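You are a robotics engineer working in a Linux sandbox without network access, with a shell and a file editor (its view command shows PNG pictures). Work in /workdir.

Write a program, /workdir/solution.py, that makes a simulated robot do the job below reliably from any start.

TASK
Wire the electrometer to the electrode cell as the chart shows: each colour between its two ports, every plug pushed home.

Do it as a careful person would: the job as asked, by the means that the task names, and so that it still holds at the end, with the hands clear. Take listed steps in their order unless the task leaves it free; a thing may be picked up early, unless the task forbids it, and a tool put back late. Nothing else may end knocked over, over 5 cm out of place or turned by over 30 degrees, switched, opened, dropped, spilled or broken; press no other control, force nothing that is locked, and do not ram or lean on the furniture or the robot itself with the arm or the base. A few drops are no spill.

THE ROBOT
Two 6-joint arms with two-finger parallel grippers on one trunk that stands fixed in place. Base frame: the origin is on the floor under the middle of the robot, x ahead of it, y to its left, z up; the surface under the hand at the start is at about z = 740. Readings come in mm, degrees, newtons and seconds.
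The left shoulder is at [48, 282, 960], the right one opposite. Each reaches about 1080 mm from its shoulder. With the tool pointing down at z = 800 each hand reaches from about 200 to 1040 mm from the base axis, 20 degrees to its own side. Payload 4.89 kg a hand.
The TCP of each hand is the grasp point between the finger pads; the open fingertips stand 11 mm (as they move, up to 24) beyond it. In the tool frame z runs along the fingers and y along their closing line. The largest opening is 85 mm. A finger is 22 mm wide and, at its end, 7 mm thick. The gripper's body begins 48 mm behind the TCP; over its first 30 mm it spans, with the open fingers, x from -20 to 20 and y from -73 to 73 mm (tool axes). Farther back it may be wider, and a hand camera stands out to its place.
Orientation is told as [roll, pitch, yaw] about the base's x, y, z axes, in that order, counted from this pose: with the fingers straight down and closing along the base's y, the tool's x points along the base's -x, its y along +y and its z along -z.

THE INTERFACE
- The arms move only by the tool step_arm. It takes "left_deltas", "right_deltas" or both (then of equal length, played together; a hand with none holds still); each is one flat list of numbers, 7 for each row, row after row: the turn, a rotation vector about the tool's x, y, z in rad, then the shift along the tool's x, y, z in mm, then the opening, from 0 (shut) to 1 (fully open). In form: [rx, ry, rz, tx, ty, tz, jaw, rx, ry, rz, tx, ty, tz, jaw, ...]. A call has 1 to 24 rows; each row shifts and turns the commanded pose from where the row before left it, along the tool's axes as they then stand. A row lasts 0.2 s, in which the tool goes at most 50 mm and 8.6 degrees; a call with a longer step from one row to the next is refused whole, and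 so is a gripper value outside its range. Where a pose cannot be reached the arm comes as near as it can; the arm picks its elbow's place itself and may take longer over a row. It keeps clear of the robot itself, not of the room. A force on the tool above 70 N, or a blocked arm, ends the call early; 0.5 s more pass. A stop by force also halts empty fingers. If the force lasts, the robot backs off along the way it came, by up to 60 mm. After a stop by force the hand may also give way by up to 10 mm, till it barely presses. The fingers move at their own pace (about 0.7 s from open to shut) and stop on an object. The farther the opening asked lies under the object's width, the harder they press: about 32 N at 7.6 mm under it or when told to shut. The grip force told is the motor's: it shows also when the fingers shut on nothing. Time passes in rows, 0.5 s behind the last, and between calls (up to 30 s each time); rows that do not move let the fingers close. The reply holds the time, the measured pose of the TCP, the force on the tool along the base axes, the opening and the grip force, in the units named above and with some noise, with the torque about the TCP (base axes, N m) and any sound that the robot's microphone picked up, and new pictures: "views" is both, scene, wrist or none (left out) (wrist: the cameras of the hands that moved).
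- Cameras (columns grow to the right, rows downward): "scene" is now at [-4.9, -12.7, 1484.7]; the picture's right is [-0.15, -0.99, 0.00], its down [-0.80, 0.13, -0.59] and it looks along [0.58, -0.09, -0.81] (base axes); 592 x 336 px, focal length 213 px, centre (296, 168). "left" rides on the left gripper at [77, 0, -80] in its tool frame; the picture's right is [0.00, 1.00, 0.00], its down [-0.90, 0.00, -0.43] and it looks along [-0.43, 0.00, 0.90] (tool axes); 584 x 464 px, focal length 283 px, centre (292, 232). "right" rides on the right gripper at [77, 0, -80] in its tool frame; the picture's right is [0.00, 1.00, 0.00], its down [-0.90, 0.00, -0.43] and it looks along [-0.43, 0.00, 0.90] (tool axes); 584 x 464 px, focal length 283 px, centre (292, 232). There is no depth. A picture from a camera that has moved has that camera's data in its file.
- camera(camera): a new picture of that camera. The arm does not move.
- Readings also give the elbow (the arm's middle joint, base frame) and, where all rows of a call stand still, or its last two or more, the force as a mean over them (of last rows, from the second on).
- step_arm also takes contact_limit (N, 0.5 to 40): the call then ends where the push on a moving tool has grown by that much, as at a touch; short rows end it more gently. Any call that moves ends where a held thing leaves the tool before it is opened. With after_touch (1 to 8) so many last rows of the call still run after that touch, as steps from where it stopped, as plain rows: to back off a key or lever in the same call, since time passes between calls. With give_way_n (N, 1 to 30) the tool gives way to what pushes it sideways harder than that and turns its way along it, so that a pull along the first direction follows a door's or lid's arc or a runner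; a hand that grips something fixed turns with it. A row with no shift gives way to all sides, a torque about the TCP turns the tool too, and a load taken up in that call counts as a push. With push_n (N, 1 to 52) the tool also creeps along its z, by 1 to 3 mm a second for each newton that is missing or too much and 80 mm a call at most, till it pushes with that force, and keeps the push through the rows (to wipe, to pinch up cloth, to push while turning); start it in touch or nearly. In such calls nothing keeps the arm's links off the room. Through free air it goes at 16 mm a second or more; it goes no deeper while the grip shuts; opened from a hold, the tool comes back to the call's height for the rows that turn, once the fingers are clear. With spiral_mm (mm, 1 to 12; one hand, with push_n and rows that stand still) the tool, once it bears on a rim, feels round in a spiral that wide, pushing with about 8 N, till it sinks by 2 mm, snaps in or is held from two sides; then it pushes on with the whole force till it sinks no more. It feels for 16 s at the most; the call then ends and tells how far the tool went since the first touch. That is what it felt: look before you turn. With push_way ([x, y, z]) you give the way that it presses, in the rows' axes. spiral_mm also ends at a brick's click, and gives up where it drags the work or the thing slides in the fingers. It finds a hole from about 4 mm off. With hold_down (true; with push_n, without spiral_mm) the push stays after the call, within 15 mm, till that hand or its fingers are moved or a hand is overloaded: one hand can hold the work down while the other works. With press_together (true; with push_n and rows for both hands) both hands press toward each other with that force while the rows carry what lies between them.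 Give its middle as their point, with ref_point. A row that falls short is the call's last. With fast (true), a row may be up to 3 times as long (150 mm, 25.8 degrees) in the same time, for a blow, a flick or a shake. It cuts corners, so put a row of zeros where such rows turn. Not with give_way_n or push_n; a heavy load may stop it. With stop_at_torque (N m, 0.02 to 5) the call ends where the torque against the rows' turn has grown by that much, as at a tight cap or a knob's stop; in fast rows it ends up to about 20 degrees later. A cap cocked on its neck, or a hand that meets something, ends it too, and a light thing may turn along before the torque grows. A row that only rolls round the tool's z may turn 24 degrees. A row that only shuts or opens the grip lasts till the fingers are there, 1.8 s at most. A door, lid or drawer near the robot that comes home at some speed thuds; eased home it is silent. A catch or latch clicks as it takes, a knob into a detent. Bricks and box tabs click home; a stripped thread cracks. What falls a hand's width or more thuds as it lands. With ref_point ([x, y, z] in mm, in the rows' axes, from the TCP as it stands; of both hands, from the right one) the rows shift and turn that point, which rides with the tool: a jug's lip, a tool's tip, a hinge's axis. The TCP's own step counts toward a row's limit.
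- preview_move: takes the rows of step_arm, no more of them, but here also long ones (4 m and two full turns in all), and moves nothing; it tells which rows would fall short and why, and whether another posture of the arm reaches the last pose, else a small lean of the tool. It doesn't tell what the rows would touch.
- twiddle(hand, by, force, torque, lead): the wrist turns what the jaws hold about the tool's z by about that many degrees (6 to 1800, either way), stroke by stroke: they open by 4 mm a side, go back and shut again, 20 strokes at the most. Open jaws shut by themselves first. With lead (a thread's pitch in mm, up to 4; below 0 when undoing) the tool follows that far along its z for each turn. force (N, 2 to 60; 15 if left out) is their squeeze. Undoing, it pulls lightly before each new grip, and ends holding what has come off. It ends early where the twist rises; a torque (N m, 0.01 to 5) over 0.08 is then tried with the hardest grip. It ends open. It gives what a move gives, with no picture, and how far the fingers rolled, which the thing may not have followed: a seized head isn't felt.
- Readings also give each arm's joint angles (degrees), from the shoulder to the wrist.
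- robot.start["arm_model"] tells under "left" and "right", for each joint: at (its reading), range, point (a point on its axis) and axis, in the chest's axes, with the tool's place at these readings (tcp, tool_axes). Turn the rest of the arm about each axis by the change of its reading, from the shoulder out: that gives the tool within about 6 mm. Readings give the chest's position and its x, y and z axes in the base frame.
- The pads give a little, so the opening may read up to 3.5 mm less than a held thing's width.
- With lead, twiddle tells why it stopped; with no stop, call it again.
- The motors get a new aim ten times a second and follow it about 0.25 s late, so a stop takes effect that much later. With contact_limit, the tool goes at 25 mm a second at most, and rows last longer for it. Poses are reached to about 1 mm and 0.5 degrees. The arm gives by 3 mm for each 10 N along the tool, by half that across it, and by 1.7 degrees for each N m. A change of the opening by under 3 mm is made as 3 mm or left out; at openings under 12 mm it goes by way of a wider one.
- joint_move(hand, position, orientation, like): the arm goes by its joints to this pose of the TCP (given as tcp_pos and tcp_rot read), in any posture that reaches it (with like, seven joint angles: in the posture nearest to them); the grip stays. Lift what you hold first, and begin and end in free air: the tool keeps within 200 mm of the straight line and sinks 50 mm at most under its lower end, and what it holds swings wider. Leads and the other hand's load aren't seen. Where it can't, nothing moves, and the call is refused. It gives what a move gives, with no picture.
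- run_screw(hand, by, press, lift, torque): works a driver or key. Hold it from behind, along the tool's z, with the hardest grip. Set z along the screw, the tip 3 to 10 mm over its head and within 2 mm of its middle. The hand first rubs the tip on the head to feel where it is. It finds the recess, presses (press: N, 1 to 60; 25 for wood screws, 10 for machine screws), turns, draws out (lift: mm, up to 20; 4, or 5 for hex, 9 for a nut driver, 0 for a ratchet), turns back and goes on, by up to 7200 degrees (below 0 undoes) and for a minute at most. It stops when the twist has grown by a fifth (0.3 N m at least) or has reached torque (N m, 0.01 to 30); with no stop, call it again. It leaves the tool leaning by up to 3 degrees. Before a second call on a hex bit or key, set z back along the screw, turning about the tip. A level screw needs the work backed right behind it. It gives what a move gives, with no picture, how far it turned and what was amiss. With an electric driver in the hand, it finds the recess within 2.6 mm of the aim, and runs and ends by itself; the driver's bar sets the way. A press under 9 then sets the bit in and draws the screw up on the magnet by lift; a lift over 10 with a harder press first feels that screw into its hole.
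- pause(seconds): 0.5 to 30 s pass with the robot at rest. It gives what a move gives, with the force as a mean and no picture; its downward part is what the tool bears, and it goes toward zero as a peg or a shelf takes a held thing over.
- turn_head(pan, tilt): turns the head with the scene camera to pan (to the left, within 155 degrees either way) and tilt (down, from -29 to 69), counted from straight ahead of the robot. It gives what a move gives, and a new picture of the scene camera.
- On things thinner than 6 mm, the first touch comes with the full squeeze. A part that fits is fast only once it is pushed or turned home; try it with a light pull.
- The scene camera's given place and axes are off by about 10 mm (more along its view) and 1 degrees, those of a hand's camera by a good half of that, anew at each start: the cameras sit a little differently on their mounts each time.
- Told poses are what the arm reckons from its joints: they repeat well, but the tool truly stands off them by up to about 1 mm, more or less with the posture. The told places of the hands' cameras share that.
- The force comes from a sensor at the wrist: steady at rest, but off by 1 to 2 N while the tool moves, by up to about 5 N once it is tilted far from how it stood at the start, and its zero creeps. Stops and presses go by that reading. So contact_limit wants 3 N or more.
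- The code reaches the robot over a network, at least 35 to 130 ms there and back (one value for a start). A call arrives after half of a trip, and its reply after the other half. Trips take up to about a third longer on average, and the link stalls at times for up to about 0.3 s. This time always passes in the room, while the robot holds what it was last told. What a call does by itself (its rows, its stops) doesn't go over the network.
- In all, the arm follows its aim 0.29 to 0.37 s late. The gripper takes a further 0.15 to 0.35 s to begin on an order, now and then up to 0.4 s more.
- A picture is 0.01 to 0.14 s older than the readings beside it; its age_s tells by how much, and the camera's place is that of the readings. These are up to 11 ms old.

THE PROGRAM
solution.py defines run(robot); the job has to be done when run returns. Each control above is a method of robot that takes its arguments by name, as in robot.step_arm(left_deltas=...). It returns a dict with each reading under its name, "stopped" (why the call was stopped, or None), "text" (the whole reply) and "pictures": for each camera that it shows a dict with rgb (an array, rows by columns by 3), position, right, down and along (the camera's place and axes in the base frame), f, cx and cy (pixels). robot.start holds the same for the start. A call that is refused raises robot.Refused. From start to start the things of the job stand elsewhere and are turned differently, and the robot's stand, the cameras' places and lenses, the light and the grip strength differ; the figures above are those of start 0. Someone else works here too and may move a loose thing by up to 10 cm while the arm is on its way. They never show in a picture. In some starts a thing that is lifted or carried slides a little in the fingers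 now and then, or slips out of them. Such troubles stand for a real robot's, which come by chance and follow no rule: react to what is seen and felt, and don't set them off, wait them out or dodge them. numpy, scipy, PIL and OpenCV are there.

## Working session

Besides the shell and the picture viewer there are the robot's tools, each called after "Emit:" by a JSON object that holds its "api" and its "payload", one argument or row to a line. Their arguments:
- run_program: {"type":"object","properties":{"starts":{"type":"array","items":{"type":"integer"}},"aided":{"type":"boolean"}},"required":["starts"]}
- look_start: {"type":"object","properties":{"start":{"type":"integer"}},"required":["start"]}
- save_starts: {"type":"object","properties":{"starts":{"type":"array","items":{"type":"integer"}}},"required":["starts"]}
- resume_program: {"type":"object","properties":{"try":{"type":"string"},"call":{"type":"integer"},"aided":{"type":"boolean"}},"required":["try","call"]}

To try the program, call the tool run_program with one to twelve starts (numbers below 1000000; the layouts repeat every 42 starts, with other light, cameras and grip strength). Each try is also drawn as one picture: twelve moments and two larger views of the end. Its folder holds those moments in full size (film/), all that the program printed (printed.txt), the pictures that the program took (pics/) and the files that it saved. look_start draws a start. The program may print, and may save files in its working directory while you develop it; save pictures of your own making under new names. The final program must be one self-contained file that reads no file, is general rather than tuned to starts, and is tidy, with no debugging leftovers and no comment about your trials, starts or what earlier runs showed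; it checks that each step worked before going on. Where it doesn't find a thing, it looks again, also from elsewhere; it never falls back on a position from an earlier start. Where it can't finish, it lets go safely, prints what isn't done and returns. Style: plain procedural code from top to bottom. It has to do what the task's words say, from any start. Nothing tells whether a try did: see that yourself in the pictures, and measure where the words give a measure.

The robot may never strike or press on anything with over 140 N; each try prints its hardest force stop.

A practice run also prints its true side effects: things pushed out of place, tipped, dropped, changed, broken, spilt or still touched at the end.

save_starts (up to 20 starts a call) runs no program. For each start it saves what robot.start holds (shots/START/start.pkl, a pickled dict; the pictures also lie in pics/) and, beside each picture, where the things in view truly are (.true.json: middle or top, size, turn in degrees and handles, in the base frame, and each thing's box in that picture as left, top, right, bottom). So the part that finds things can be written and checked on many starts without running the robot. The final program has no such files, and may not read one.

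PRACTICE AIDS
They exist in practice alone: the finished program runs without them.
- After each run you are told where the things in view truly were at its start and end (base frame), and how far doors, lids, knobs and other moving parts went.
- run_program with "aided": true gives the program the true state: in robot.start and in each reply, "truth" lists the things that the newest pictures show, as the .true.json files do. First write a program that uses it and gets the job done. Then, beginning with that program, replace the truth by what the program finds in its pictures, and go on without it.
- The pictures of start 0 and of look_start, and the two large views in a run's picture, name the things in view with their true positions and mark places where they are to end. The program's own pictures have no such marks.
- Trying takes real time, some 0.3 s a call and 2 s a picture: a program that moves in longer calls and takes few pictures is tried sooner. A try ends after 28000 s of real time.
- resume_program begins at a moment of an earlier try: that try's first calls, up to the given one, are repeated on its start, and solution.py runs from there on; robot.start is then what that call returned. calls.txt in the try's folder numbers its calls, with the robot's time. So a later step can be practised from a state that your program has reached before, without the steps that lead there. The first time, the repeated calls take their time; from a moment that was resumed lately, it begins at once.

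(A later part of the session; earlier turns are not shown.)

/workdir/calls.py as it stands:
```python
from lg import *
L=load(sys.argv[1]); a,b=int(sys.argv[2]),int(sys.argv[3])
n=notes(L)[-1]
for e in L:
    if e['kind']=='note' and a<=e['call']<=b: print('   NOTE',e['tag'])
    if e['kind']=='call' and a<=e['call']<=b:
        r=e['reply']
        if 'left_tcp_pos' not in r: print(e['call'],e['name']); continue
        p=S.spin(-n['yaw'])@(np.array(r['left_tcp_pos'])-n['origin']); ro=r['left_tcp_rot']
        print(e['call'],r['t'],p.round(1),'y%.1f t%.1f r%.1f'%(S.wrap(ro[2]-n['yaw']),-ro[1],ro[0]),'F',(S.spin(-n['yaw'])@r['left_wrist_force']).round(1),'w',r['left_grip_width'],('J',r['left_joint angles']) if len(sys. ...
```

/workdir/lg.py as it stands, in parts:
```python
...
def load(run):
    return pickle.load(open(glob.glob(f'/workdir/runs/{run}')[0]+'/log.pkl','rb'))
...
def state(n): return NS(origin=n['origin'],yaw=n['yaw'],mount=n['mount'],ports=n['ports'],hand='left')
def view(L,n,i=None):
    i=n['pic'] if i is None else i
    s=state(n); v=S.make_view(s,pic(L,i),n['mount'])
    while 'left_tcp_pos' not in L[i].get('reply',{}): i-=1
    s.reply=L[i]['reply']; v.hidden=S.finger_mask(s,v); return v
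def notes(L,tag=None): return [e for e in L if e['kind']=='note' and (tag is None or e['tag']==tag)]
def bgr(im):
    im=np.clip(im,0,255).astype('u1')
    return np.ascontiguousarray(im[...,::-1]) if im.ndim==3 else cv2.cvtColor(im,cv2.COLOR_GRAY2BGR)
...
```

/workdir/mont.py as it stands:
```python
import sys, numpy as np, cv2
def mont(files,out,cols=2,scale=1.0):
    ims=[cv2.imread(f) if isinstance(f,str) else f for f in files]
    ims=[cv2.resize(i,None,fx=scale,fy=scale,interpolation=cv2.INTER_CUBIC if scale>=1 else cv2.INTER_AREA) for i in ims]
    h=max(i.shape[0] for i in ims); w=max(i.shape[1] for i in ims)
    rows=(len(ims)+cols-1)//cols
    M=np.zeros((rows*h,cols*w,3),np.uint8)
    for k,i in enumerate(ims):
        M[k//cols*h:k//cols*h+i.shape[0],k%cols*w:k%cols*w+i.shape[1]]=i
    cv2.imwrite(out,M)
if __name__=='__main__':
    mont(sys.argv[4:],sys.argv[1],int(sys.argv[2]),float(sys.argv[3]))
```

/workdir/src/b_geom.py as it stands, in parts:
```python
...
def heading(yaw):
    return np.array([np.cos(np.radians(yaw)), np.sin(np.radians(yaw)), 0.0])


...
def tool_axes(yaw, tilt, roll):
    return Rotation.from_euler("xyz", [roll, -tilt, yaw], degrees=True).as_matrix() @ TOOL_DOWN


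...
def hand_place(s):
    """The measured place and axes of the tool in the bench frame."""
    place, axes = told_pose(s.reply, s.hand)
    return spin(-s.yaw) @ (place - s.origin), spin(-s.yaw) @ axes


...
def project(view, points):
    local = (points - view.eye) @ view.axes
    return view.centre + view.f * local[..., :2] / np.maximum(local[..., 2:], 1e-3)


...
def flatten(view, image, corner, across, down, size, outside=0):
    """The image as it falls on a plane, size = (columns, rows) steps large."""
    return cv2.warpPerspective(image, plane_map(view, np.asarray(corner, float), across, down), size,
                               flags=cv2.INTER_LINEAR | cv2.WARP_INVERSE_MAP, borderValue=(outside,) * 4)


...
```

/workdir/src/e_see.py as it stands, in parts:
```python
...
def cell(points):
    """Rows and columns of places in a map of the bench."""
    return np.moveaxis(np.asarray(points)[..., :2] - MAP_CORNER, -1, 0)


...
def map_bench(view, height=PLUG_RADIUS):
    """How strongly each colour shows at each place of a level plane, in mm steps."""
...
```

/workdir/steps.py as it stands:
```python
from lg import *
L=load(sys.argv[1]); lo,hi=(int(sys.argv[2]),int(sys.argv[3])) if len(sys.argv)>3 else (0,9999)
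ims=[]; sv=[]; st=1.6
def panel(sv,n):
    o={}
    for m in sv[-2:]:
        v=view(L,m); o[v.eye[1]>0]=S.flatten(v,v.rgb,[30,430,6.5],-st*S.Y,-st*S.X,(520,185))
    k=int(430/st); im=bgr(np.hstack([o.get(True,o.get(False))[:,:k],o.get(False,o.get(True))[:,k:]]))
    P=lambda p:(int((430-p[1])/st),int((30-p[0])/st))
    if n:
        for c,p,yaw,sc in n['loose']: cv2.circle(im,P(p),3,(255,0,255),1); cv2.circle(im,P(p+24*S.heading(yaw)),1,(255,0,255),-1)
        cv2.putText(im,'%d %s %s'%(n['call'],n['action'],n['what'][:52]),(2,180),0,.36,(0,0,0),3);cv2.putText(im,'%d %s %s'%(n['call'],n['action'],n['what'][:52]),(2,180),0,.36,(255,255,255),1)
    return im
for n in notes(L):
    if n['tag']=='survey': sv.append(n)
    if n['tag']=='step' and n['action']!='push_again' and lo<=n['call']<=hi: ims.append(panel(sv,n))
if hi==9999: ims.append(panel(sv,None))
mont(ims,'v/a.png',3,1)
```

View /workdir/v/a.png

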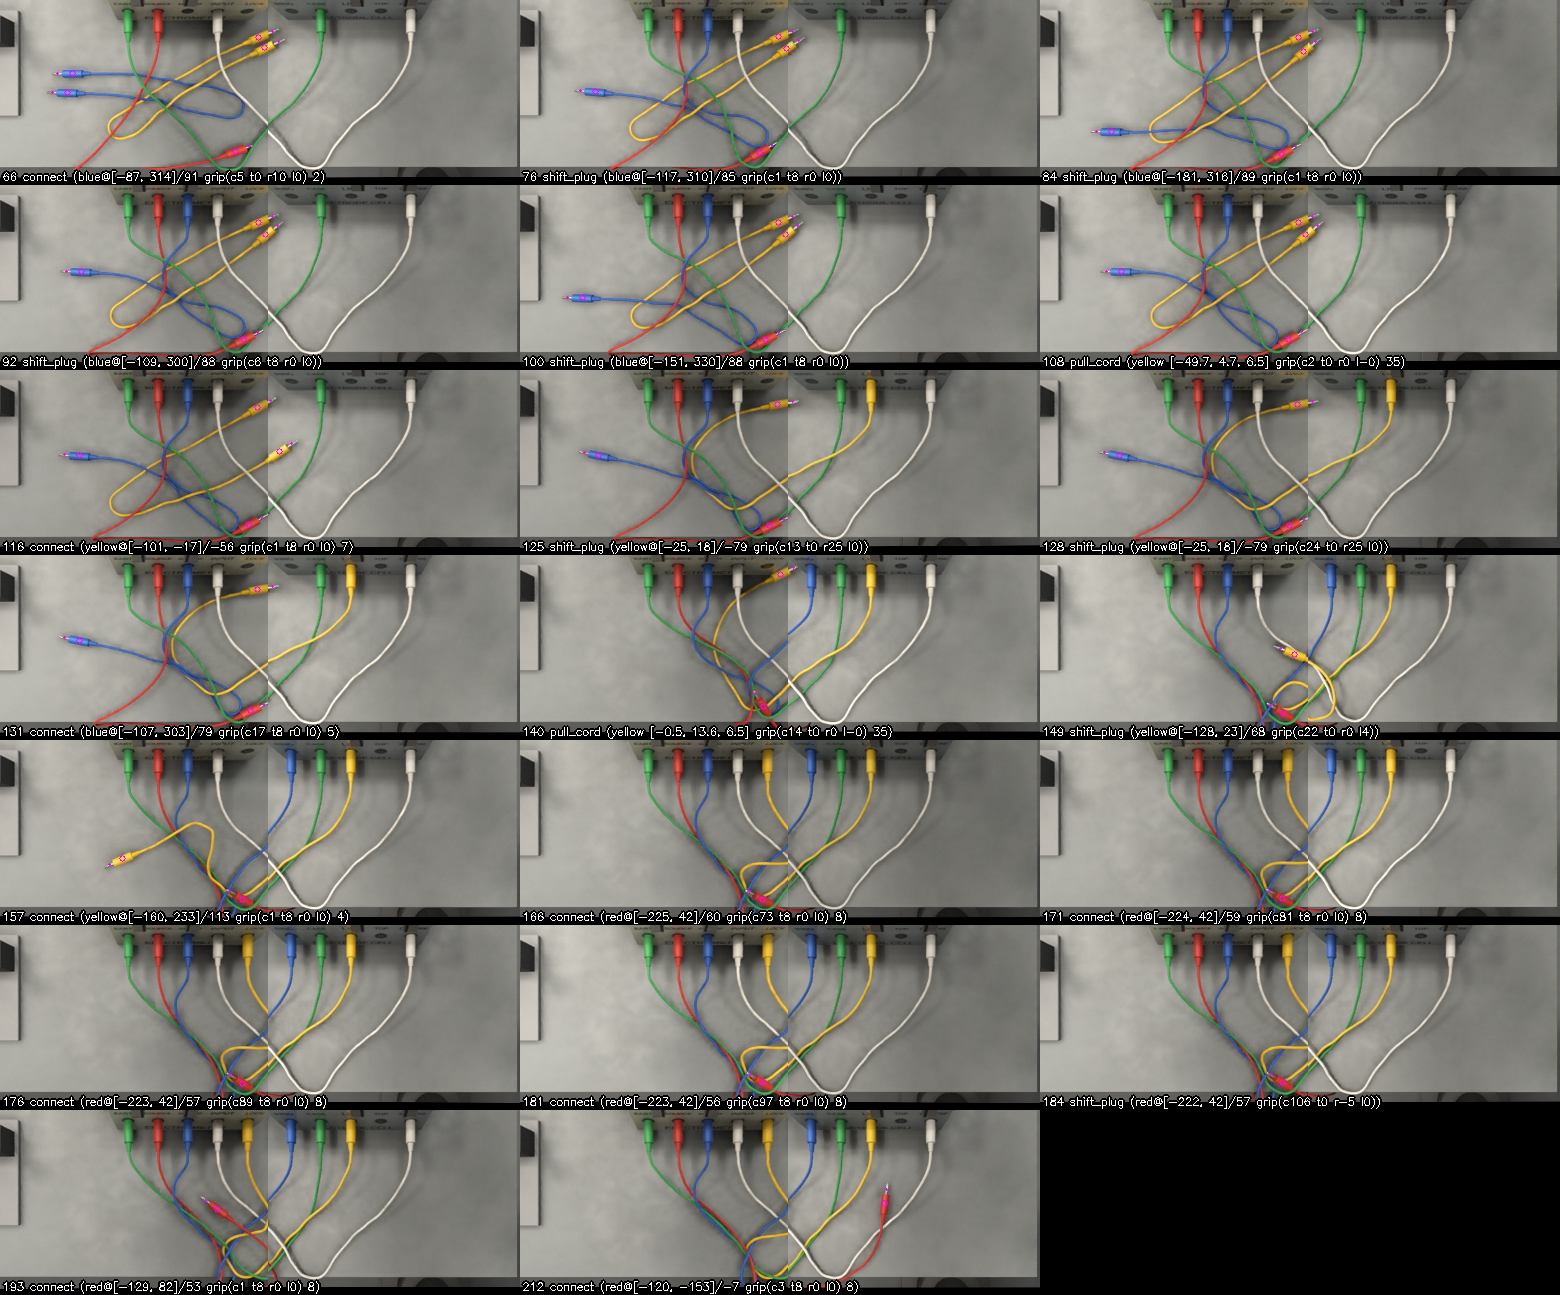

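```bash
cd /workdir && cat > t19.py <<'EOF'
from lg import *
ims=[]
for run in sys.argv[1:]:
    L=load(run); N=notes(L)
    for k,n in enumerate(N):
        if n['tag']=='inhand':
            pr=N[k+1]; bad=pr['tag']=='probe' and pr['force'][0]<-9
            if not bad and len(ims)%2==0 and k>60: continue
            if not bad and k>40: continue
            v=view(L,n); s=state(n); s.reply=L[n['pic']]['reply']; pl,ax=S.hand_place(s)
            mid=pl+ax@n['held']['offset']; d=ax@S.tool_axes(0,n['held']['tilt'],0).T@S.X
            c=S.project(v,mid); im=bgr(v.rgb)
            z=3; x0,y0=int(c[0])-50,int(c[1])-95
            im=cv2.resize(im[y0:y0+130,x0:x0+100],None,fx=z,fy=z,interpolation=cv2.INTER_CUBIC)
            for l in (-16,0,16,34):
                for w in ((-6.5,6.5) if l<20 else (0,)):
                    p=(S.project(v,mid+l*d+w*S.Y)-(x0,y0)+.5)*z; cv2.circle(im,(int(p[0]),int(p[1])),2,(255,0,255),-1)
            p=(S.project(v,n['ports'][n['port']])-(x0,y0)+.5)*z; cv2.circle(im,(int(p[0]),int(p[1])),2,(255,255,0),-1)
            cv2.putText(im,'%s %d %s w%.1f t%d'%(run[-2:],n['call'],'BAD' if bad else 'ok',s.reply['left_grip_width'],n['held']['tilt']),(2,14),0,.5,(0,0,255),1)
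            ims.append(im)
mont(ims,'v/a.png',5,1)
print(len(ims))
EOF
python3 t19.py 011_start27 011_start25 011_start20
```

```text
14
```

View /workdir/v/a.png

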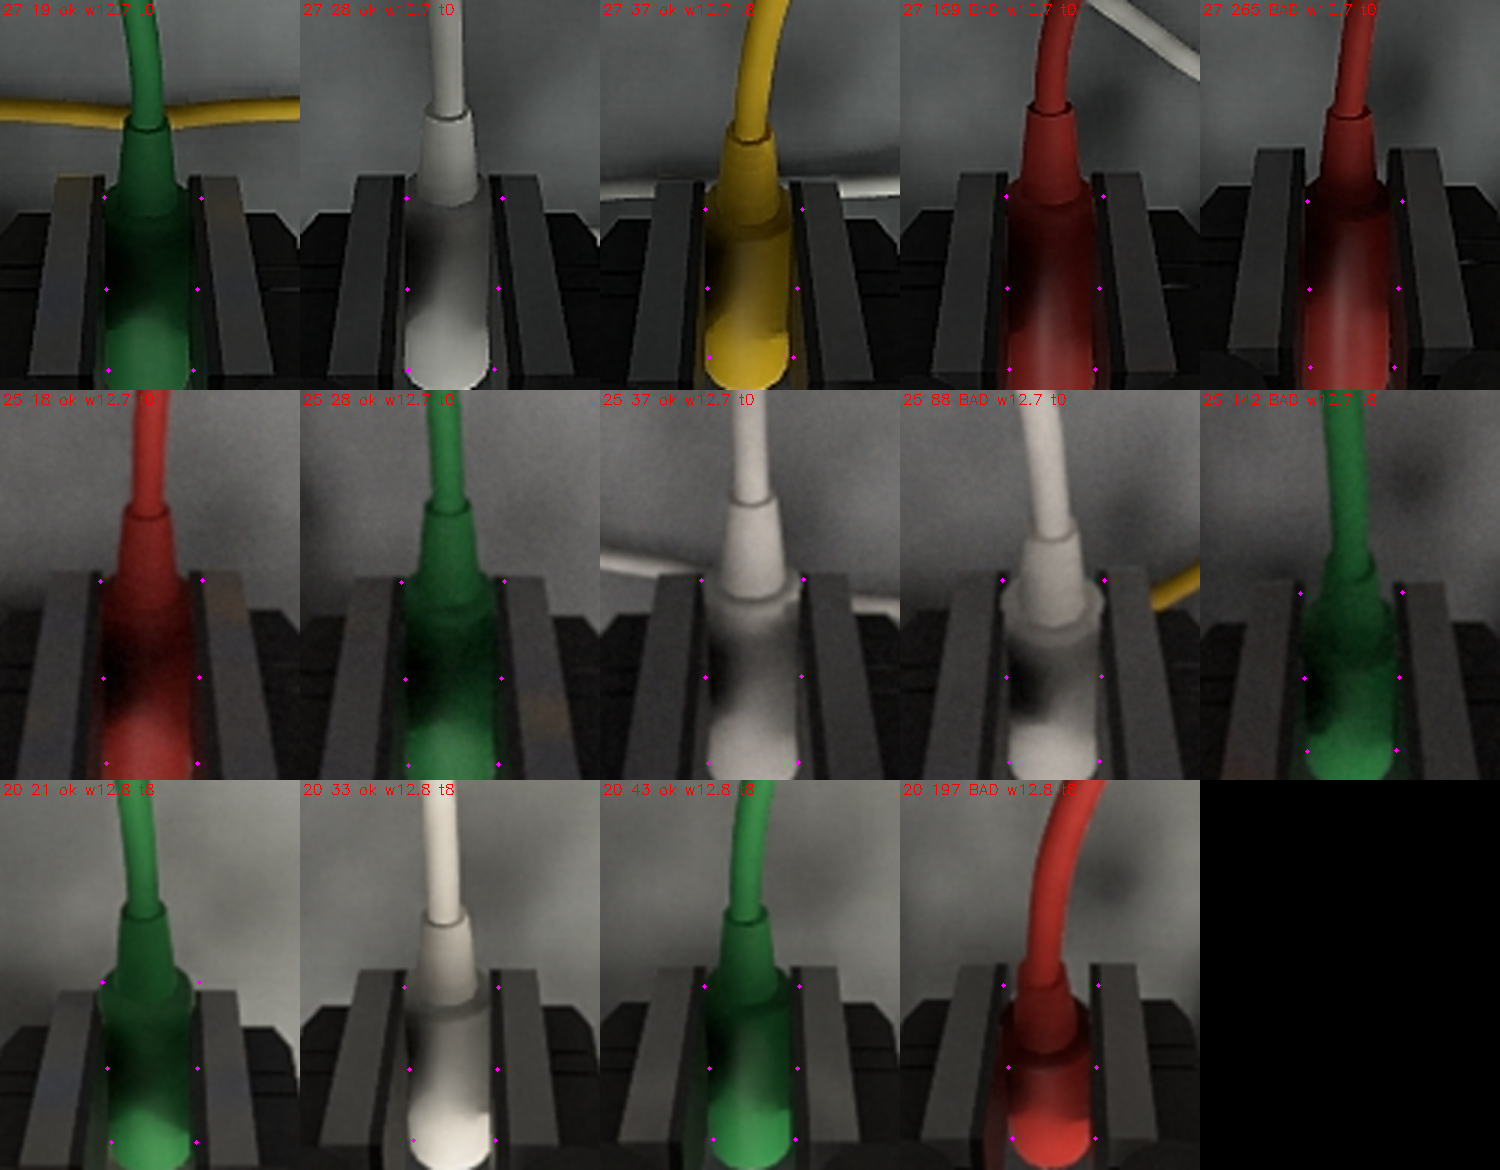

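```bash
cd /workdir && sed -i 's/z=3; x0,y0=int(c\[0\])-50,int(c\[1\])-95/z=2; x0,y0=int(c[0])-60,int(c[1])-85/; s/im\[y0:y0+130,x0:x0+100\]/np.pad(im,((0,200),(0,0),(0,0)))[y0:y0+200,x0:x0+120]/; s/mont(ims,.v\/a.png.,5,1)/mont(ims,"v\/a.png",7,1)/' t19.py && python3 t19.py 011_start27 011_start25 011_start20
```

```text
14
```

View /workdir/v/a.png

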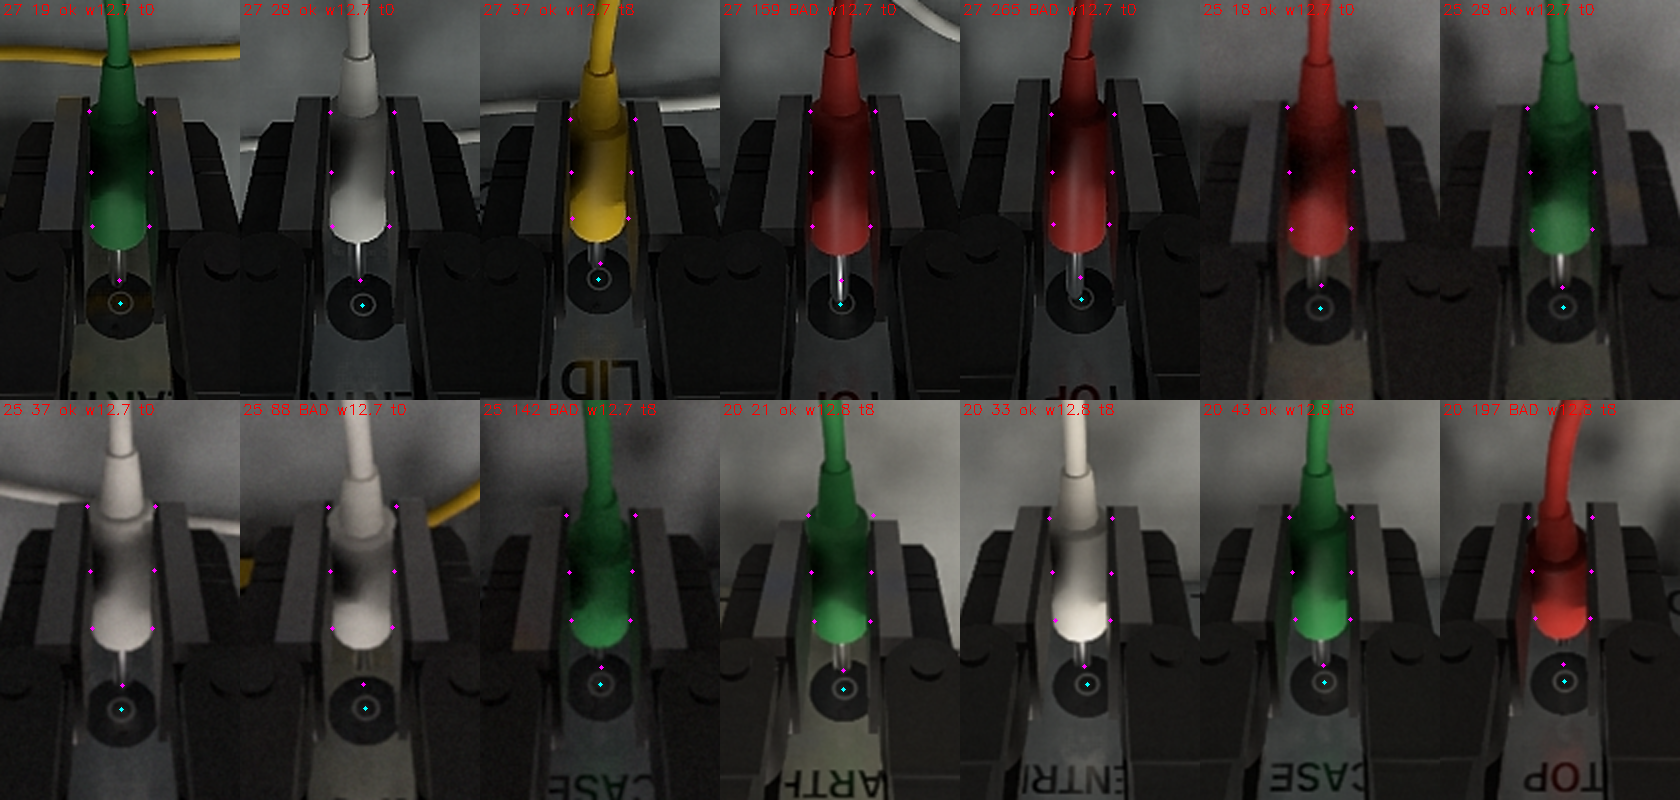

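```bash
cd /workdir && ls runs/011_start27 | head -20; cat runs/011_start27/printed.txt | head; python3 - <<'EOF'
import json,glob
f=sorted(glob.glob('/workdir/shots/0/pics/*scene*.true.json'))[0]
for t in json.load(open(f)) if isinstance(json.load(open(f)),list) else json.load(open(f)).items(): print(t)
EOF
python3 calls.py 011_start27 283 313
```

```text
calls.txt
film
film.png
log.pkl
notes.txt
pics
printed.txt
solution.py
{1: 'red', 3: 'white', 2: 'blue', 0: 'green', 4: 'yellow', 8: 'red', 9: 'white', 5: 'blue', 6: 'green', 7: 'yellow'}
All ten plugs are home.
real 2471 cpu 181
('time_s', 0.0)
('things', [{'name': 'red test lead', 'centre': [680.0, 165.0, 744.0], 'corners': [[795.0, 190.0, 742.0], [783.0, 215.0, 742.0], [552.0, 126.0, 746.0], [566.0, 103.0, 746.0]], 'top_z': 747.0, 'box': [227, 133, 252, 170]}, {'name': 'red plug', 'centre': [542.0, 86.0, 746.0], 'size': [13.0, 13.0, 62.0], 'yaw': -62.0, 'tilt': 90, 'foot_top_z': [740.0, 753.0]}, {'name': 'red plug', 'centre': [527.0, 113.0, 746.0], 'size': [13.0, 13.0, 62.0], 'yaw': -89.0, 'tilt': 90, 'foot_top_z': [740.0, 753.0]}, {'name': 'white test lead', 'centre': [450.0, -215.0, 743.0], 'corners': [[399.0, -322.0, 742.0], [537.0, -115.0, 746.0], [507.0, -96.0, 746.0], [376.0, -305.0, 742.0]], 'top_z': 746.0, 'box': [299, 166, 359, 194]}, {'name': 'white plug', 'centre': [523.0, -71.0, 746.0], 'size': [13.0, 13.0, 62.0], 'yaw': 136.0, 'tilt': 90, 'foot_top_z': [740.0, 753.0]}, {'name': 'white plug', 'centre': [553.0, -91.0, 746.0], 'size': [13.0, 13.0, 62.0], 'yaw': -18.0, 'tilt': 90, 'foot_top_z': [740.0, 753.0], 'box': [290, 162, 303, 167]}, {'name': 'blue test lead', 'centre': [692.0, 164.0, 744.0], 'corners': [[616.0, 70.0, 742.0], [798.0, 240.0, 746.0], [771.0, 275.0, 746.0], [598.0, 90.0, 742.0]], 'top_z':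 747.0, 'box': [215, 134, 259, 162]}, {'name': 'blue plug', 'centre': [792.0, 295.0, 746.0], 'size': [13.0, 13.0, 62.0], 'yaw': 22.0, 'tilt': 90, 'foot_top_z': [740.0, 753.0]}, {'name': 'blue plug', 'centre': [819.0, 260.0, 747.0], 'size': [13.0, 13.0, 62.0], 'yaw': 143.0, 'tilt': 90, 'foot_top_z': [740.0, 753.0]}, {'name': 'green test lead', 'centre': [367.0, -151.0, 743.0], 'corners': [[323.0, -261.0, 742.0], [446.0, -45.0, 746.0], [415.0, -27.0, 746.0], [299.0, -246.0, 742.0]], 'top_z': 746.0, 'box': [286, 186, 351, 214]}, {'name': 'green plug', 'centre': [429.0, -2.0, 746.0], 'size': [13.0, 13.0, 62.0], 'yaw': 140.0, 'tilt': 90, 'foot_top_z': [740.0, 753.0], 'box': [272, 189, 286, 194]}, {'name': 'green plug', 'centre': [460.0, -19.0, 746.0], 'size': [13.0, 13.0, 62.0], 'yaw': 28.0, 'tilt': 90, 'foot_top_z': [740.0, 753.0], 'box': [276, 182, 290, 187]}, {'name': 'yellow test lead', 'centre': [810.0, 157.0, 743.0], 'corners': [[915.0, 220.0, 742.0], [899.0, 240.0, 742.0], [694.0, 92.0, 746.0], [715.0, 63.0, 746.0]], 'top_z': 746.0, 'box': [223, 118, 259, 146]}, {'name': 'yellow plug', 'centre': [692.0, 46.0, 746.0], 'size': [13.0, 13.0, 62.0], 'yaw': 151.0, 'tilt': 90, 'foot_top_z': [740.0, 753.0]}, {'name': 'yellow plug', 'centre': [671.0, 75.0, 746.0], 'size': [13.0, 13.0, 62.0], 'yaw': 137.0, 'tilt': 90, 'foot_top_z': [740.0, 753.0]}])
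283 830.2 [   3.9 -177.8  149.6] y-0.1 t-0.0 r0.2 F [0.6 0.1 0.8] w 21.7  
   NOTE gap
   NOTE step
284 834.7 [-195.6  -69.1   69.5] y-52.7 t-0.0 r0.1 F [0.6 0.3 0.6] w 21.7  
   NOTE hover
   NOTE grip
285 836.1 [-196.6  -67.4   66.9] y-52.1 t-0.1 r0.1 F [ 0.6 -0.4  0.1] w 21.7  
286 837.9 [-196.5  -67.4   66.9] y-52.1 t-0.1 r0.1 F [ 0.6 -0.3  0.3] w 0.0  
287 839.7 [-196.5  -67.4   66.9] y-52.1 t-0.1 r0.1 F [ 0.7 -0.2  0.2] w 20.7  
288 842.8 [ -57.3 -174.7  278.8] y0.1 t-8.8 r-0.1 F [ 0.6  0.5 -0.1] w 20.7  
289 845.2 [ -58.8 -174.7  239.8] y0.1 t-9.2 r0.1 F [ 0.6  0.7 -0.3] w 20.7  
   NOTE survey
290 847.9 [-57.5 175.1 240.2] y0.1 t-9.3 r0.0 F [0.4 0.1 0.3] w 20.7  
   NOTE survey
   NOTE gap
   NOTE gap
   NOTE gap
   NOTE gap
   NOTE gap
   NOTE gap
   NOTE gap
   NOTE step
291 855.3 [-128.4 -179.6   69.9] y-84.9 t-0.0 r0.0 F [0.1 0.2 0.3] w 20.7  
   NOTE hover
   NOTE grip
292 858.2 [-127.8 -180.1   28.3] y-84.9 t-0.0 r0.0 F [ 0.5 -0.1  0.8] w 20.7  
293 860.3 [-127.9 -180.1   28.4] y-85.4 t-0.0 r0.0 F [ 0.1 -0.3  0.8] w 12.7  
   NOTE lay
294 862.9 [-160.5 -277.7   37. ] y-85.1 t-0.3 r0.3 F [5.2 5.5 1.2] w 12.7  
295 864.1 [-159.6 -278.2   29.8] y-84.9 t-0.2 r0.5 F [6.3 5.5 3. ] w 12.7  
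296 866.5 [-160.5 -278.7   28.9] y-84.8 t-0.0 r-0.3 F [2.7 4.2 2.6] w 22.0  
297 870.4 [ -57.5 -174.8  237.8] y-0.2 t-9.4 r-0.3 F [ 0.4  0.3 -0.4] w 21.7  
   NOTE survey
298 873.0 [-57.6 174.8 239.2] y-0.2 t-9.1 r0.0 F [ 0.5  0.2 -0.7] w 21.7  
   NOTE survey
   NOTE gap
   NOTE gap
   NOTE gap
   NOTE gap
   NOTE gap
   NOTE gap
   NOTE gap
   NOTE step
299 879.6 [-194.5  -61.9   65.7] y-53.0 t-0.2 r-5.1 F [0.3 0.8 0.1] w 21.7  
   NOTE hover
   NOTE grip
300 882.5 [-194.1  -66.3   35. ] y-51.3 t-0.2 r-5.1 F [0.3 0.6 0.1] w 21.7  
301 884.5 [-194.1  -66.2   35. ] y-51.3 t-0.1 r-5.1 F [0.1 0.7 0.1] w 12.7  
302 888.1 [-46.3 -48.3  76.7] y0.0 t-0.1 r-0.2 F [0.3 0.3 0.2] w 12.7  
   NOTE lay
303 891.6 [-165.6  194.1   44.2] y0.0 t-0.0 r0.2 F [ 0.1 -0.1  0.3] w 12.7  
304 892.9 [-164.7  195.2   35.6] y0.0 t0.1 r0.2 F [-0.1 -0.1  0.4] w 12.7  
305 894.3 [-165.6  195.2   35.5] y0.0 t0.1 r0.2 F [0.2 0.2 0.5] w 21.7  
306 896.7 [-58.4 174.8 239.9] y0.0 t-9.1 r-0.1 F [ 0.2  0.4 -0.5] w 21.7  
   NOTE survey
307 899.4 [ -58.5 -175.1  240.3] y0.0 t-9.1 r-0.1 F [ 0.3  0.7 -0.3] w 21.7  
   NOTE survey
   NOTE gap
   NOTE gap
   NOTE gap
   NOTE gap
   NOTE gap
   NOTE gap
   NOTE gap
   NOTE step
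308 904.3 [-173.   199.4   66.9] y14.6 t7.9 r0.0 F [ 0.3 -0.4  1.2] w 21.7  
   NOTE hover
   NOTE grip
309 906.0 [-170.8  200.6   58. ] y14.6 t7.9 r0.0 F [-0.2 -0.2  1. ] w 21.7  
310 907.9 [-170.8  200.5   58.1] y14.6 t7.9 r0.0 F [ 0.1 -0.1  1.3] w 0.0  
311 909.9 [-170.8  200.5   58.1] y14.6 t7.9 r0.0 F [-0.1 -0.1  1.3] w 20.7  
312 912.3 [-62.3 173.2 273.1] y0.1 t-8.9 r0.0 F [ 0.3  1.  -0.6] w 20.7  
313 915.8 [-57.9 175.4 239.8] y-0.1 t-8.9 r0.1 F [ 0.2  0.2 -0.3] w 20.7  
   NOTE survey
```

```bash
cd /workdir && python3 steps.py 011_start25 0 140
```

```text
(no output)
```

View /workdir/v/a.png

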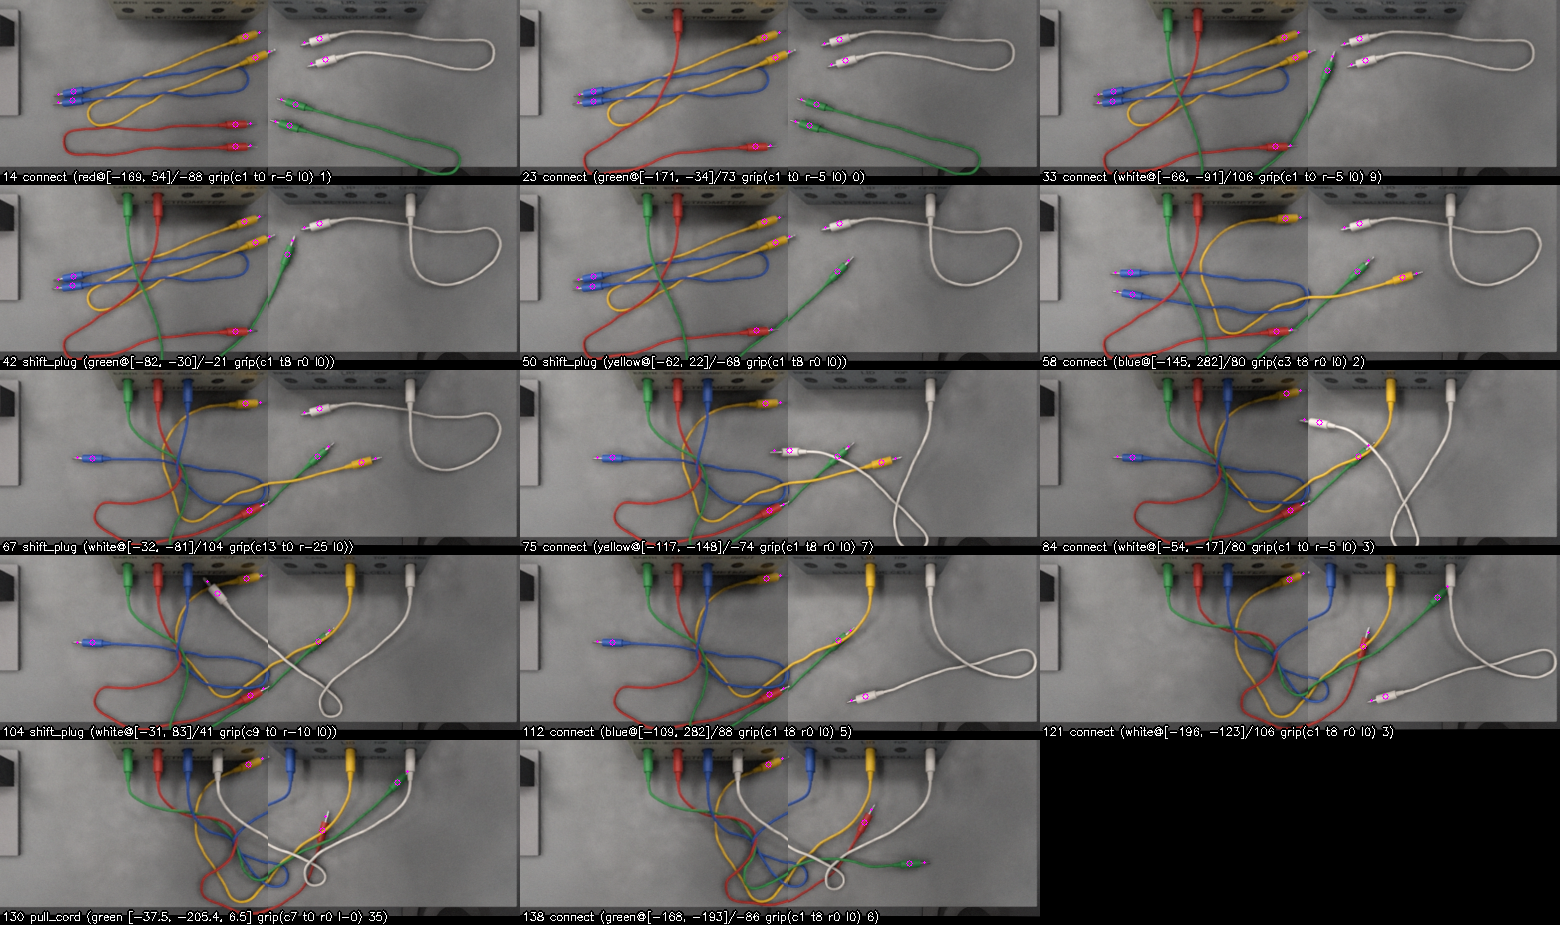

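```bash
cd /workdir && python3 - <<'EOF'
from lg import *
L=load('011_start27')
for e in L:
    if e['kind']=='call' and e['call'] in (284,285,286,302,308,309):
        a=dict(e['args']); d=np.reshape(a.pop('left_deltas'),(-1,7)); print(e['call'],a,len(d),'rows; sum',d[:,3:6].sum(0).round(1), d[:2].round(3))
        print('   stopped',e['reply']['stopped'], e['reply']['left_joint angles'], [l for l in e['reply']['text'].split('\n') if not l.startswith(('right','chest','head'))])
EOF
```

```text
284 {'views': 'wrist'} 8 rows; sum [218.8  23.   80.1] [[ 1.0000e-03 -0.0000e+00  1.3000e-01  2.8227e+01  1.5450e+01  1.1319e+01
   2.4700e-01]
 [ 0.0000e+00  0.0000e+00  1.3100e-01  3.0429e+01  1.1684e+01  1.1457e+01
   2.4700e-01]]
   stopped None [-3.9, -13.5, 0.0, 158.7, 145.3, 90.0, -56.6] ['t: 834.7', 'left_tcp_pos: [293.6, 301.8, 809.4]', 'left_tcp_rot: [0.1, 0.0, -52.7]', 'left_wrist_force: [0.6, 0.3, 0.6]', 'left_ft_torque: [-0.04, 0.09, 0.02]', 'left_grip_width: 21.7', 'left_grasp_force: 0.0', 'left_joint angles: [-3.9, -13.5, 0.0, 158.7, 145.3, 90.0, -56.6]', 'left_elbow: [-39.0, 406.2, 1373.0]', "left joints allow a turn about the tool's z of: [110.0, -230.0]"]
285 {'contact_limit': 10} 8 rows; sum [ 2.   0.2 41.9] [[ 1.000e-03  0.000e+00 -8.000e-03  1.982e+00  1.890e-01 -1.190e-01
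   2.470e-01]
 [ 0.000e+00  0.000e+00  0.000e+00  0.000e+00  0.000e+00  6.000e+00
   2.470e-01]]
   stopped None [-4.3, -13.0, 0.0, 159.1, 146.1, 90.1, -56.5] ['t: 836.1', 'left_tcp_pos: [292.6, 303.5, 806.8]', 'left_tcp_rot: [0.1, 0.1, -52.1]', 'left_wrist_force: [0.6, -0.4, 0.1]', 'left_ft_torque: [0.05, 0.08, 0.02]', 'left_grip_width: 21.7', 'left_grasp_force: 0.1', 'left_joint angles: [-4.3, -13.0, 0.0, 159.1, 146.1, 90.1, -56.5]', 'left_elbow: [-35.1, 406.0, 1374.2]', "left hand out of reach, approached as far as the arm can: row 2 (row 2: the arm would meet the robot's body; short by 3.0 mm and 0.0 degrees)", "left joints allow a turn about the tool's z of: [110.0, -230.0]"]
286 {} 3 rows; sum [0. 0. 0.] [[0. 0. 0. 0. 0. 0. 0.]
 [0. 0. 0. 0. 0. 0. 0.]]
   stopped None [-4.3, -13.0, 0.0, 159.1, 146.1, 90.1, -56.5] ['t: 837.9', 'left_tcp_pos: [292.7, 303.5, 806.8]', 'left_tcp_rot: [0.1, 0.1, -52.1]', 'left_wrist_force: [0.6, -0.3, 0.3]', 'left_mean force: [0.53, -0.34, 0.06]', 'left_ft_torque: [0.03, 0.09, 0.02]', 'left_grip_width: 0.0', 'left_grasp_force: 28.1', 'left_joint angles: [-4.3, -13.0, 0.0, 159.1, 146.1, 90.1, -56.5]', 'left_elbow: [-35.1, 406.0, 1374.2]', "left joints allow a turn about the tool's z of: [110.0, -230.0]"]
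302 {'views': 'wrist'} 14 rows; sum [-114.5   79.4  -42.4] [[  0.      0.      0.      0.      0.    -22.011   0.   ]
 [  0.      0.      0.      0.     -0.    -22.011   0.   ]]
   stopped None [-5.7, 6.8, 0.0, 138.7, 145.4, 89.8, -5.6] ['t: 888.1', 'left_tcp_pos: [442.9, 322.5, 816.6]', 'left_tcp_rot: [-0.2, 0.1, 0.0]', 'left_wrist_force: [0.3, 0.3, 0.2]', 'left_mean force: [0.64, 0.36, -0.03]', 'left_ft_torque: [-0.04, 0.06, 0.02]', 'left_grip_width: 12.7', 'left_grasp_force: 34.9', 'left_joint angles: [-5.7, 6.8, 0.0, 138.7, 145.4, 89.8, -5.6]', 'left_elbow: [109.9, 417.9, 1382.0]', "left joints allow a turn about the tool's z of: [170.0, -180.0]"]
308 {'views': 'wrist'} 11 rows; sum [ 66.8 384.5 176.8] [[ 3.0000e-03 -3.0000e-02 -2.5000e-02  8.4600e+00  3.7512e+01  1.8991e+01
   2.4700e-01]
 [ 3.0000e-03 -3.0000e-02 -2.5000e-02  8.2880e+00  3.7759e+01  1.8534e+01
   2.4700e-01]]
   stopped None [-62.7, -8.0, 0.0, 159.3, 156.6, 84.1, -47.8] ['t: 904.3', 'left_tcp_pos: [316.4, 570.3, 806.8]', 'left_tcp_rot: [0.0, -7.9, 14.6]', 'left_wrist_force: [0.3, -0.4, 1.2]', 'left_ft_torque: [0.06, 0.06, 0.04]', 'left_grip_width: 21.7', 'left_grasp_force: 0.1', 'left_joint angles: [-62.7, -8.0, 0.0, 159.3, 156.6, 84.1, -47.8]', 'left_elbow: [39.0, 364.1, 1381.0]', "left joints allow a turn about the tool's z of: [120.0, -220.0]"]
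309 {'contact_limit': 10} 8 rows; sum [-0.5  0.  42.2] [[-0.00e+00 -1.00e-03 -1.00e-03 -4.81e-01  1.00e-03  1.51e-01  2.47e-01]
 [ 0.00e+00  0.00e+00  0.00e+00 -0.00e+00  0.00e+00  6.00e+00  2.47e-01]]
   stopped None [-62.3, -4.5, 0.0, 159.5, 160.4, 84.2, -47.4] ['t: 906.0', 'left_tcp_pos: [318.6, 571.5, 797.9]', 'left_tcp_rot: [0.0, -7.9, 14.6]', 'left_wrist_force: [-0.2, -0.2, 1.0]', 'left_ft_torque: [0.02, 0.0, 0.03]', 'left_grip_width: 21.7', 'left_grasp_force: 0.0', 'left_joint angles: [-62.3, -4.5, 0.0, 159.5, 160.4, 84.2, -47.4]', 'left_elbow: [50.8, 387.2, 1384.1]', "left hand out of reach, approached as far as the arm can: row 3 (row 3: the arm would meet the robot's body; short by 3.0 mm and 0.0 degrees)", "left joints allow a turn about the tool's z of: [120.0, -220.0]"]
```

```bash
cd /workdir && python3 - <<'EOF'
from lg import *
import os
for d in sorted(glob.glob('runs/*')):
    if not os.path.exists(d+'/log.pkl'): continue
    L=pickle.load(open(d+'/log.pkl','rb')); mx=0
    for e in L:
        if e['kind']=='call' and 'left_joint angles' in e['reply']:
            t=[l for l in e['reply']['text'].split('\n') if 'reach' in l or 'short' in l]
            J=e['reply']['left_joint angles']
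            if t: print(d,e['call'],J,e['reply']['left_tcp_pos'],t[0][55:170])
            else: mx=max(mx,J[3])
    print(d,'max J3',mx)
EOF
cat t14.py; cat > t20.py <<'EOF'
from lg import *
ims=[]
for a in sys.argv[1:]:
    run,calls=a.split(':'); L=load(run); N=notes(L)
    for c in map(int,calls.split(',')):
        k=[i for i,n in enumerate(N) if n['tag']=='step' and n['call']==c][0]; n=N[k+1]
        v=view(L,n); p,yaw=n['now']; h=S.heading(yaw); g=S.heading(yaw+90); st=.4
        row=[]
        sv=[m for m in N[:k] if m['tag']=='survey'][-2:]; m=min((view(L,m) for m in sv),key=lambda v:np.linalg.norm(v.eye-p))
        for w in (m,v):
            im=bgr(S.flatten(w,w.rgb,p+60*h+45*g,-st*g,-st*h,(225,330)))
            for sgn in (1,-1): cv2.rectangle(im,(int((45+sgn*9)/st),int((66-12)/st)),(int((45+sgn*19)/st),int((66+12)/st)),(255,0,255),1)
            row.append(im)
        im=np.hstack(row); cv2.putText(im,'%s %d'%(run[-2:],c),(2,14),0,.5,(0,0,255),1); ims.append(im)
mont(ims,'v/a.png',3,1)
EOF
python3 t20.py 011_start20:14,48,125,166,184 011_start27:177,188,243,341
```

```text
from lg import *
import time
for r in sorted(glob.glob('runs/00[89]_*')):
    L=load(r[5:]); n=notes(L)[-1]; s=state(n); s.robot=NS(start=L[0]['reply']); s.reply={'t':0}
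    s.wiring={1:'red',8:'red',3:'white',9:'white',2:'blue',5:'blue',0:'green',6:'green',4:'yellow',7:'yellow'}; s.gaps={}; s.failed=[]; s.setbacks=[0]*10; s.allowed=[2.5]*10; s.pose=np.zeros(6)
    vs=[view(L,m) for m in notes(L,'survey')]
    S.look_from=lambda *a: vs.pop(); S.note=lambda *a,**k:None
    t=time.time(); S.survey(s); t1=time.time(); st=sorted(S.list_steps(s),key=lambda x:x[0])
    print(r,len(s.loose),'%.1f %.1f'%(t1-t,time.time()-t1)); 
    for x in st[:3]: print('    ',S._short(x))
t=time.time(); print(S.free_spot(s,'white',np.array([-40,-80,6.5]),[90,54,18],25),time.time()-t)Traceback (most recent call last):
  File "<stdin>", line 7, in <module>
TypeError: tuple indices must be integers or slices, not str
```

View /workdir/v/a.png

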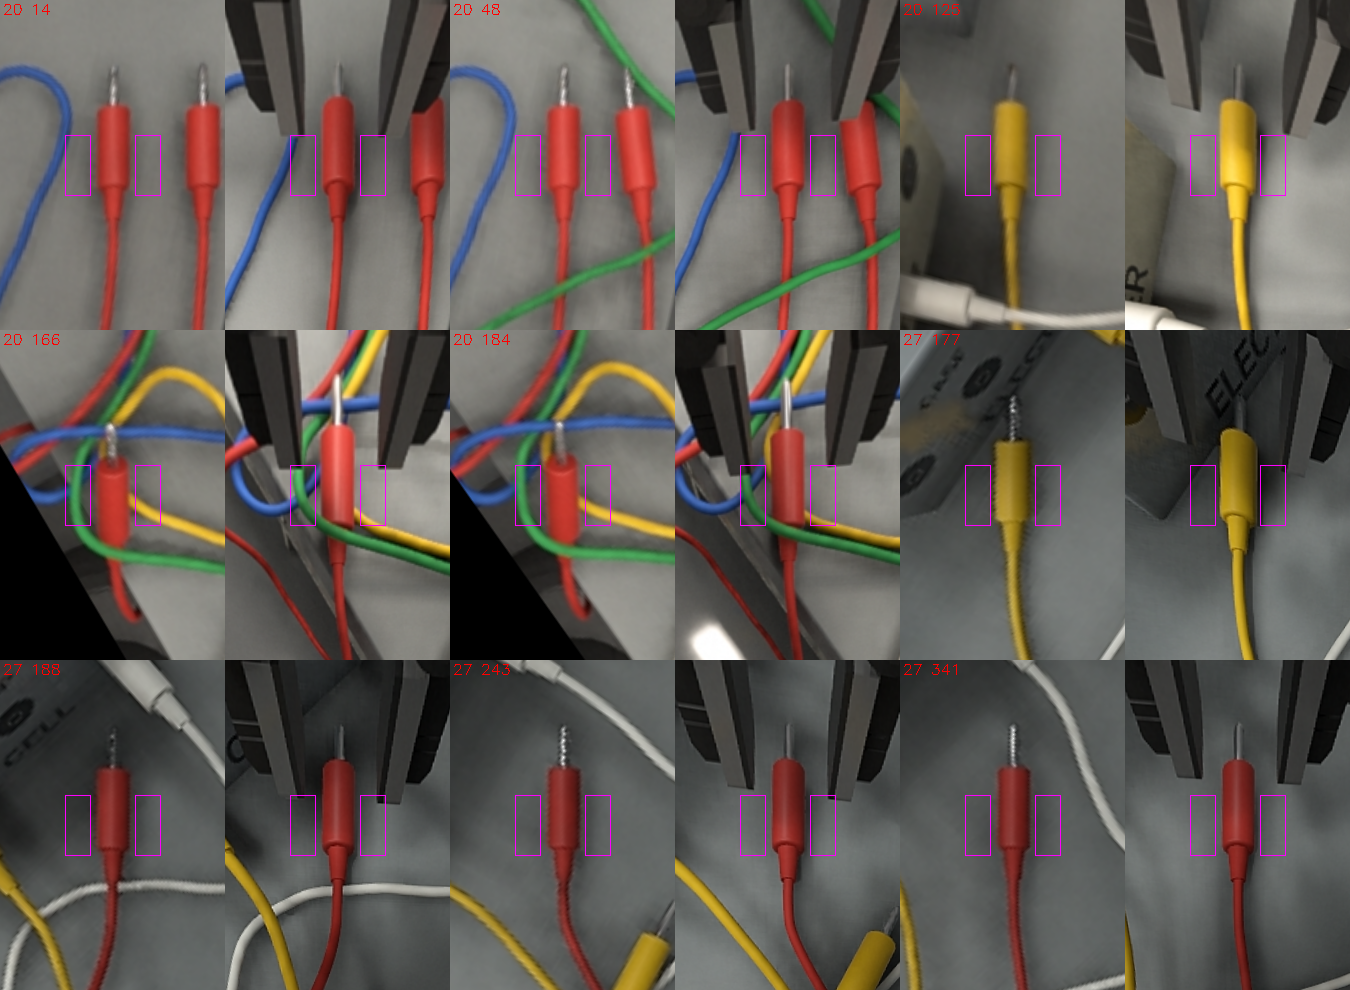

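```bash
cd /workdir && python3 - <<'EOF'
from lg import *
import os
for d in sorted(glob.glob('runs/0[01][0189]*')):
    if not os.path.exists(d+'/log.pkl'): continue
    L=pickle.load(open(d+'/log.pkl','rb')); mx=0
    for e in L:
        if e['kind']=='call' and 'left_joint angles' in e['reply']:
            t=[l for l in e['reply']['text'].split('\n') if 'reach' in l or 'short' in l]
            J=e['reply']['left_joint angles']
            if t: print(d,e['call'],J,e['reply']['left_tcp_pos'],t[0][55:170])
            else: mx=max(mx,J[3])
    print(d,'max J3',mx)
EOF
cat > t21.py <<'EOF'
from lg import *
ims=[]
for a in sys.argv[1:]:
    run,calls=a.split(':'); L=load(run); N=notes(L)
    for c in map(int,calls.split(',')):
        k=[i for i,n in enumerate(N) if n['tag']=='step' and n['call']==c][0]; n=N[k+1]
        v=view(L,n); p,yaw=n['now']
        row=[]
        sv=[m for m in N[:k] if m['tag']=='survey'][-2:]; m=min((view(L,m) for m in sv),key=lambda v:np.linalg.norm(v.eye-p))
        for w in (m,v):
            ch=S.map_bench(w); r,cc=S.cell(p).astype(int)
            rgb=S.flatten(w,w.rgb,np.r_[S.MAP_CORNER,6.5],S.Y,S.X,S.MAP_SIZE)
            crop=lambda im: cv2.resize(cv2.getRectSubPix(np.float32(im),(130,130),(float(cc),float(r)))[::-1,::-1],None,fx=1.5,fy=1.5)
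            row+=[bgr(crop(rgb)),bgr(crop(255*ch.tints['white']))]
        im=np.hstack(row); cv2.putText(im,'%s %d'%(run[-2:],c),(2,14),0,.5,(0,0,255),1); ims.append(im)
mont(ims,'v/a.png',2,1)
EOF
python3 t21.py 011_start20:14,125,57,29 011_start27:188,243,341,42 011_start25:84,67
```

```text
runs/008_start27 2 [-56.4, -53.0, 0.0, 139.2, 94.3, 78.2, -55.4] [314.6, 471.8, 1021.2] n: row 11 (row 11: the arm would meet the robot's body; short by 21.0 mm and 1.0 degrees)
runs/008_start27 11 [-34.7, -57.1, 0.0, 137.6, 113.4, 69.6, -28.6] [379.4, 375.6, 1119.0] n: row 3 (row 3: the arm would meet the robot's body; short by 41.0 mm and 0.0 degrees)
runs/008_start27 12 [-34.9, -57.0, 0.0, 137.8, 113.5, 69.5, -28.8] [379.7, 376.1, 1117.7] n: row 1 (row 1: the arm would meet the robot's body; short by 37.0 mm and 5.0 degrees)
runs/008_start27 max J3 155.1
runs/008_start7 max J3 152.5
runs/008_start8 max J3 105.7
runs/009_start13 max J3 103.1
runs/009_start14 max J3 151.1
runs/009_start20 max J3 108.1
runs/009_start23 max J3 101.7
runs/009_start25 max J3 103.1
runs/009_start3 max J3 151.3
runs/009_start9 max J3 113.6
runs/010_start3 max J3 151.4
runs/011_start20 max J3 114.2
runs/011_start25 max J3 107.3
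runs/011_start27 91 [-56.6, -5.4, 0.0, 159.7, 161.0, 94.2, 33.0] [298.8, 571.3, 801.6] n: row 7 (row 7: the arm would meet the robot's body; short by 5.0 mm and 0.0 degrees)
runs/011_start27 92 [-56.7, -5.0, 0.0, 159.7, 161.5, 94.2, 33.0] [298.8, 571.5, 800.9] n: row 1 (row 1: the arm would meet the robot's body; short by 5.0 mm and 0.0 degrees)
runs/011_start27 198 [-62.6, 3.4, 0.0, 159.7, 163.2, 90.1, -34.3] [288.9, 570.9, 767.4] n: row 3 (row 3: the arm would meet the robot's body; short by 11.0 mm and 0.0 degrees)
runs/011_start27 285 [-4.3, -13.0, 0.0, 159.1, 146.1, 90.1, -56.5] [292.6, 303.5, 806.8] n: row 2 (row 2: the arm would meet the robot's body; short by 3.0 mm and 0.0 degrees)
runs/011_start27 300 [-7.4, -2.0, 0.0, 159.1, 152.7, 87.5, -58.7] [295.1, 304.6, 774.9] n: row 7 (row 7: the arm would meet the robot's body; short by 5.0 mm and 0.0 degrees)
runs/011_start27 309 [-62.3, -4.5, 0.0, 159.5, 160.4, 84.2, -47.4] [318.6, 571.5, 797.9] n: row 3 (row 3: the arm would meet the robot's body; short by 3.0 mm and 0.0 degrees)
runs/011_start27 318 [-56.0, 5.1, 0.0, 159.7, 168.1, 93.7, -41.9] [300.2, 564.9, 769.5] n: row 4 (row 4: the arm would meet the robot's body; short by 5.0 mm and 0.0 degrees)
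runs/011_start27 max J3 159.8
```

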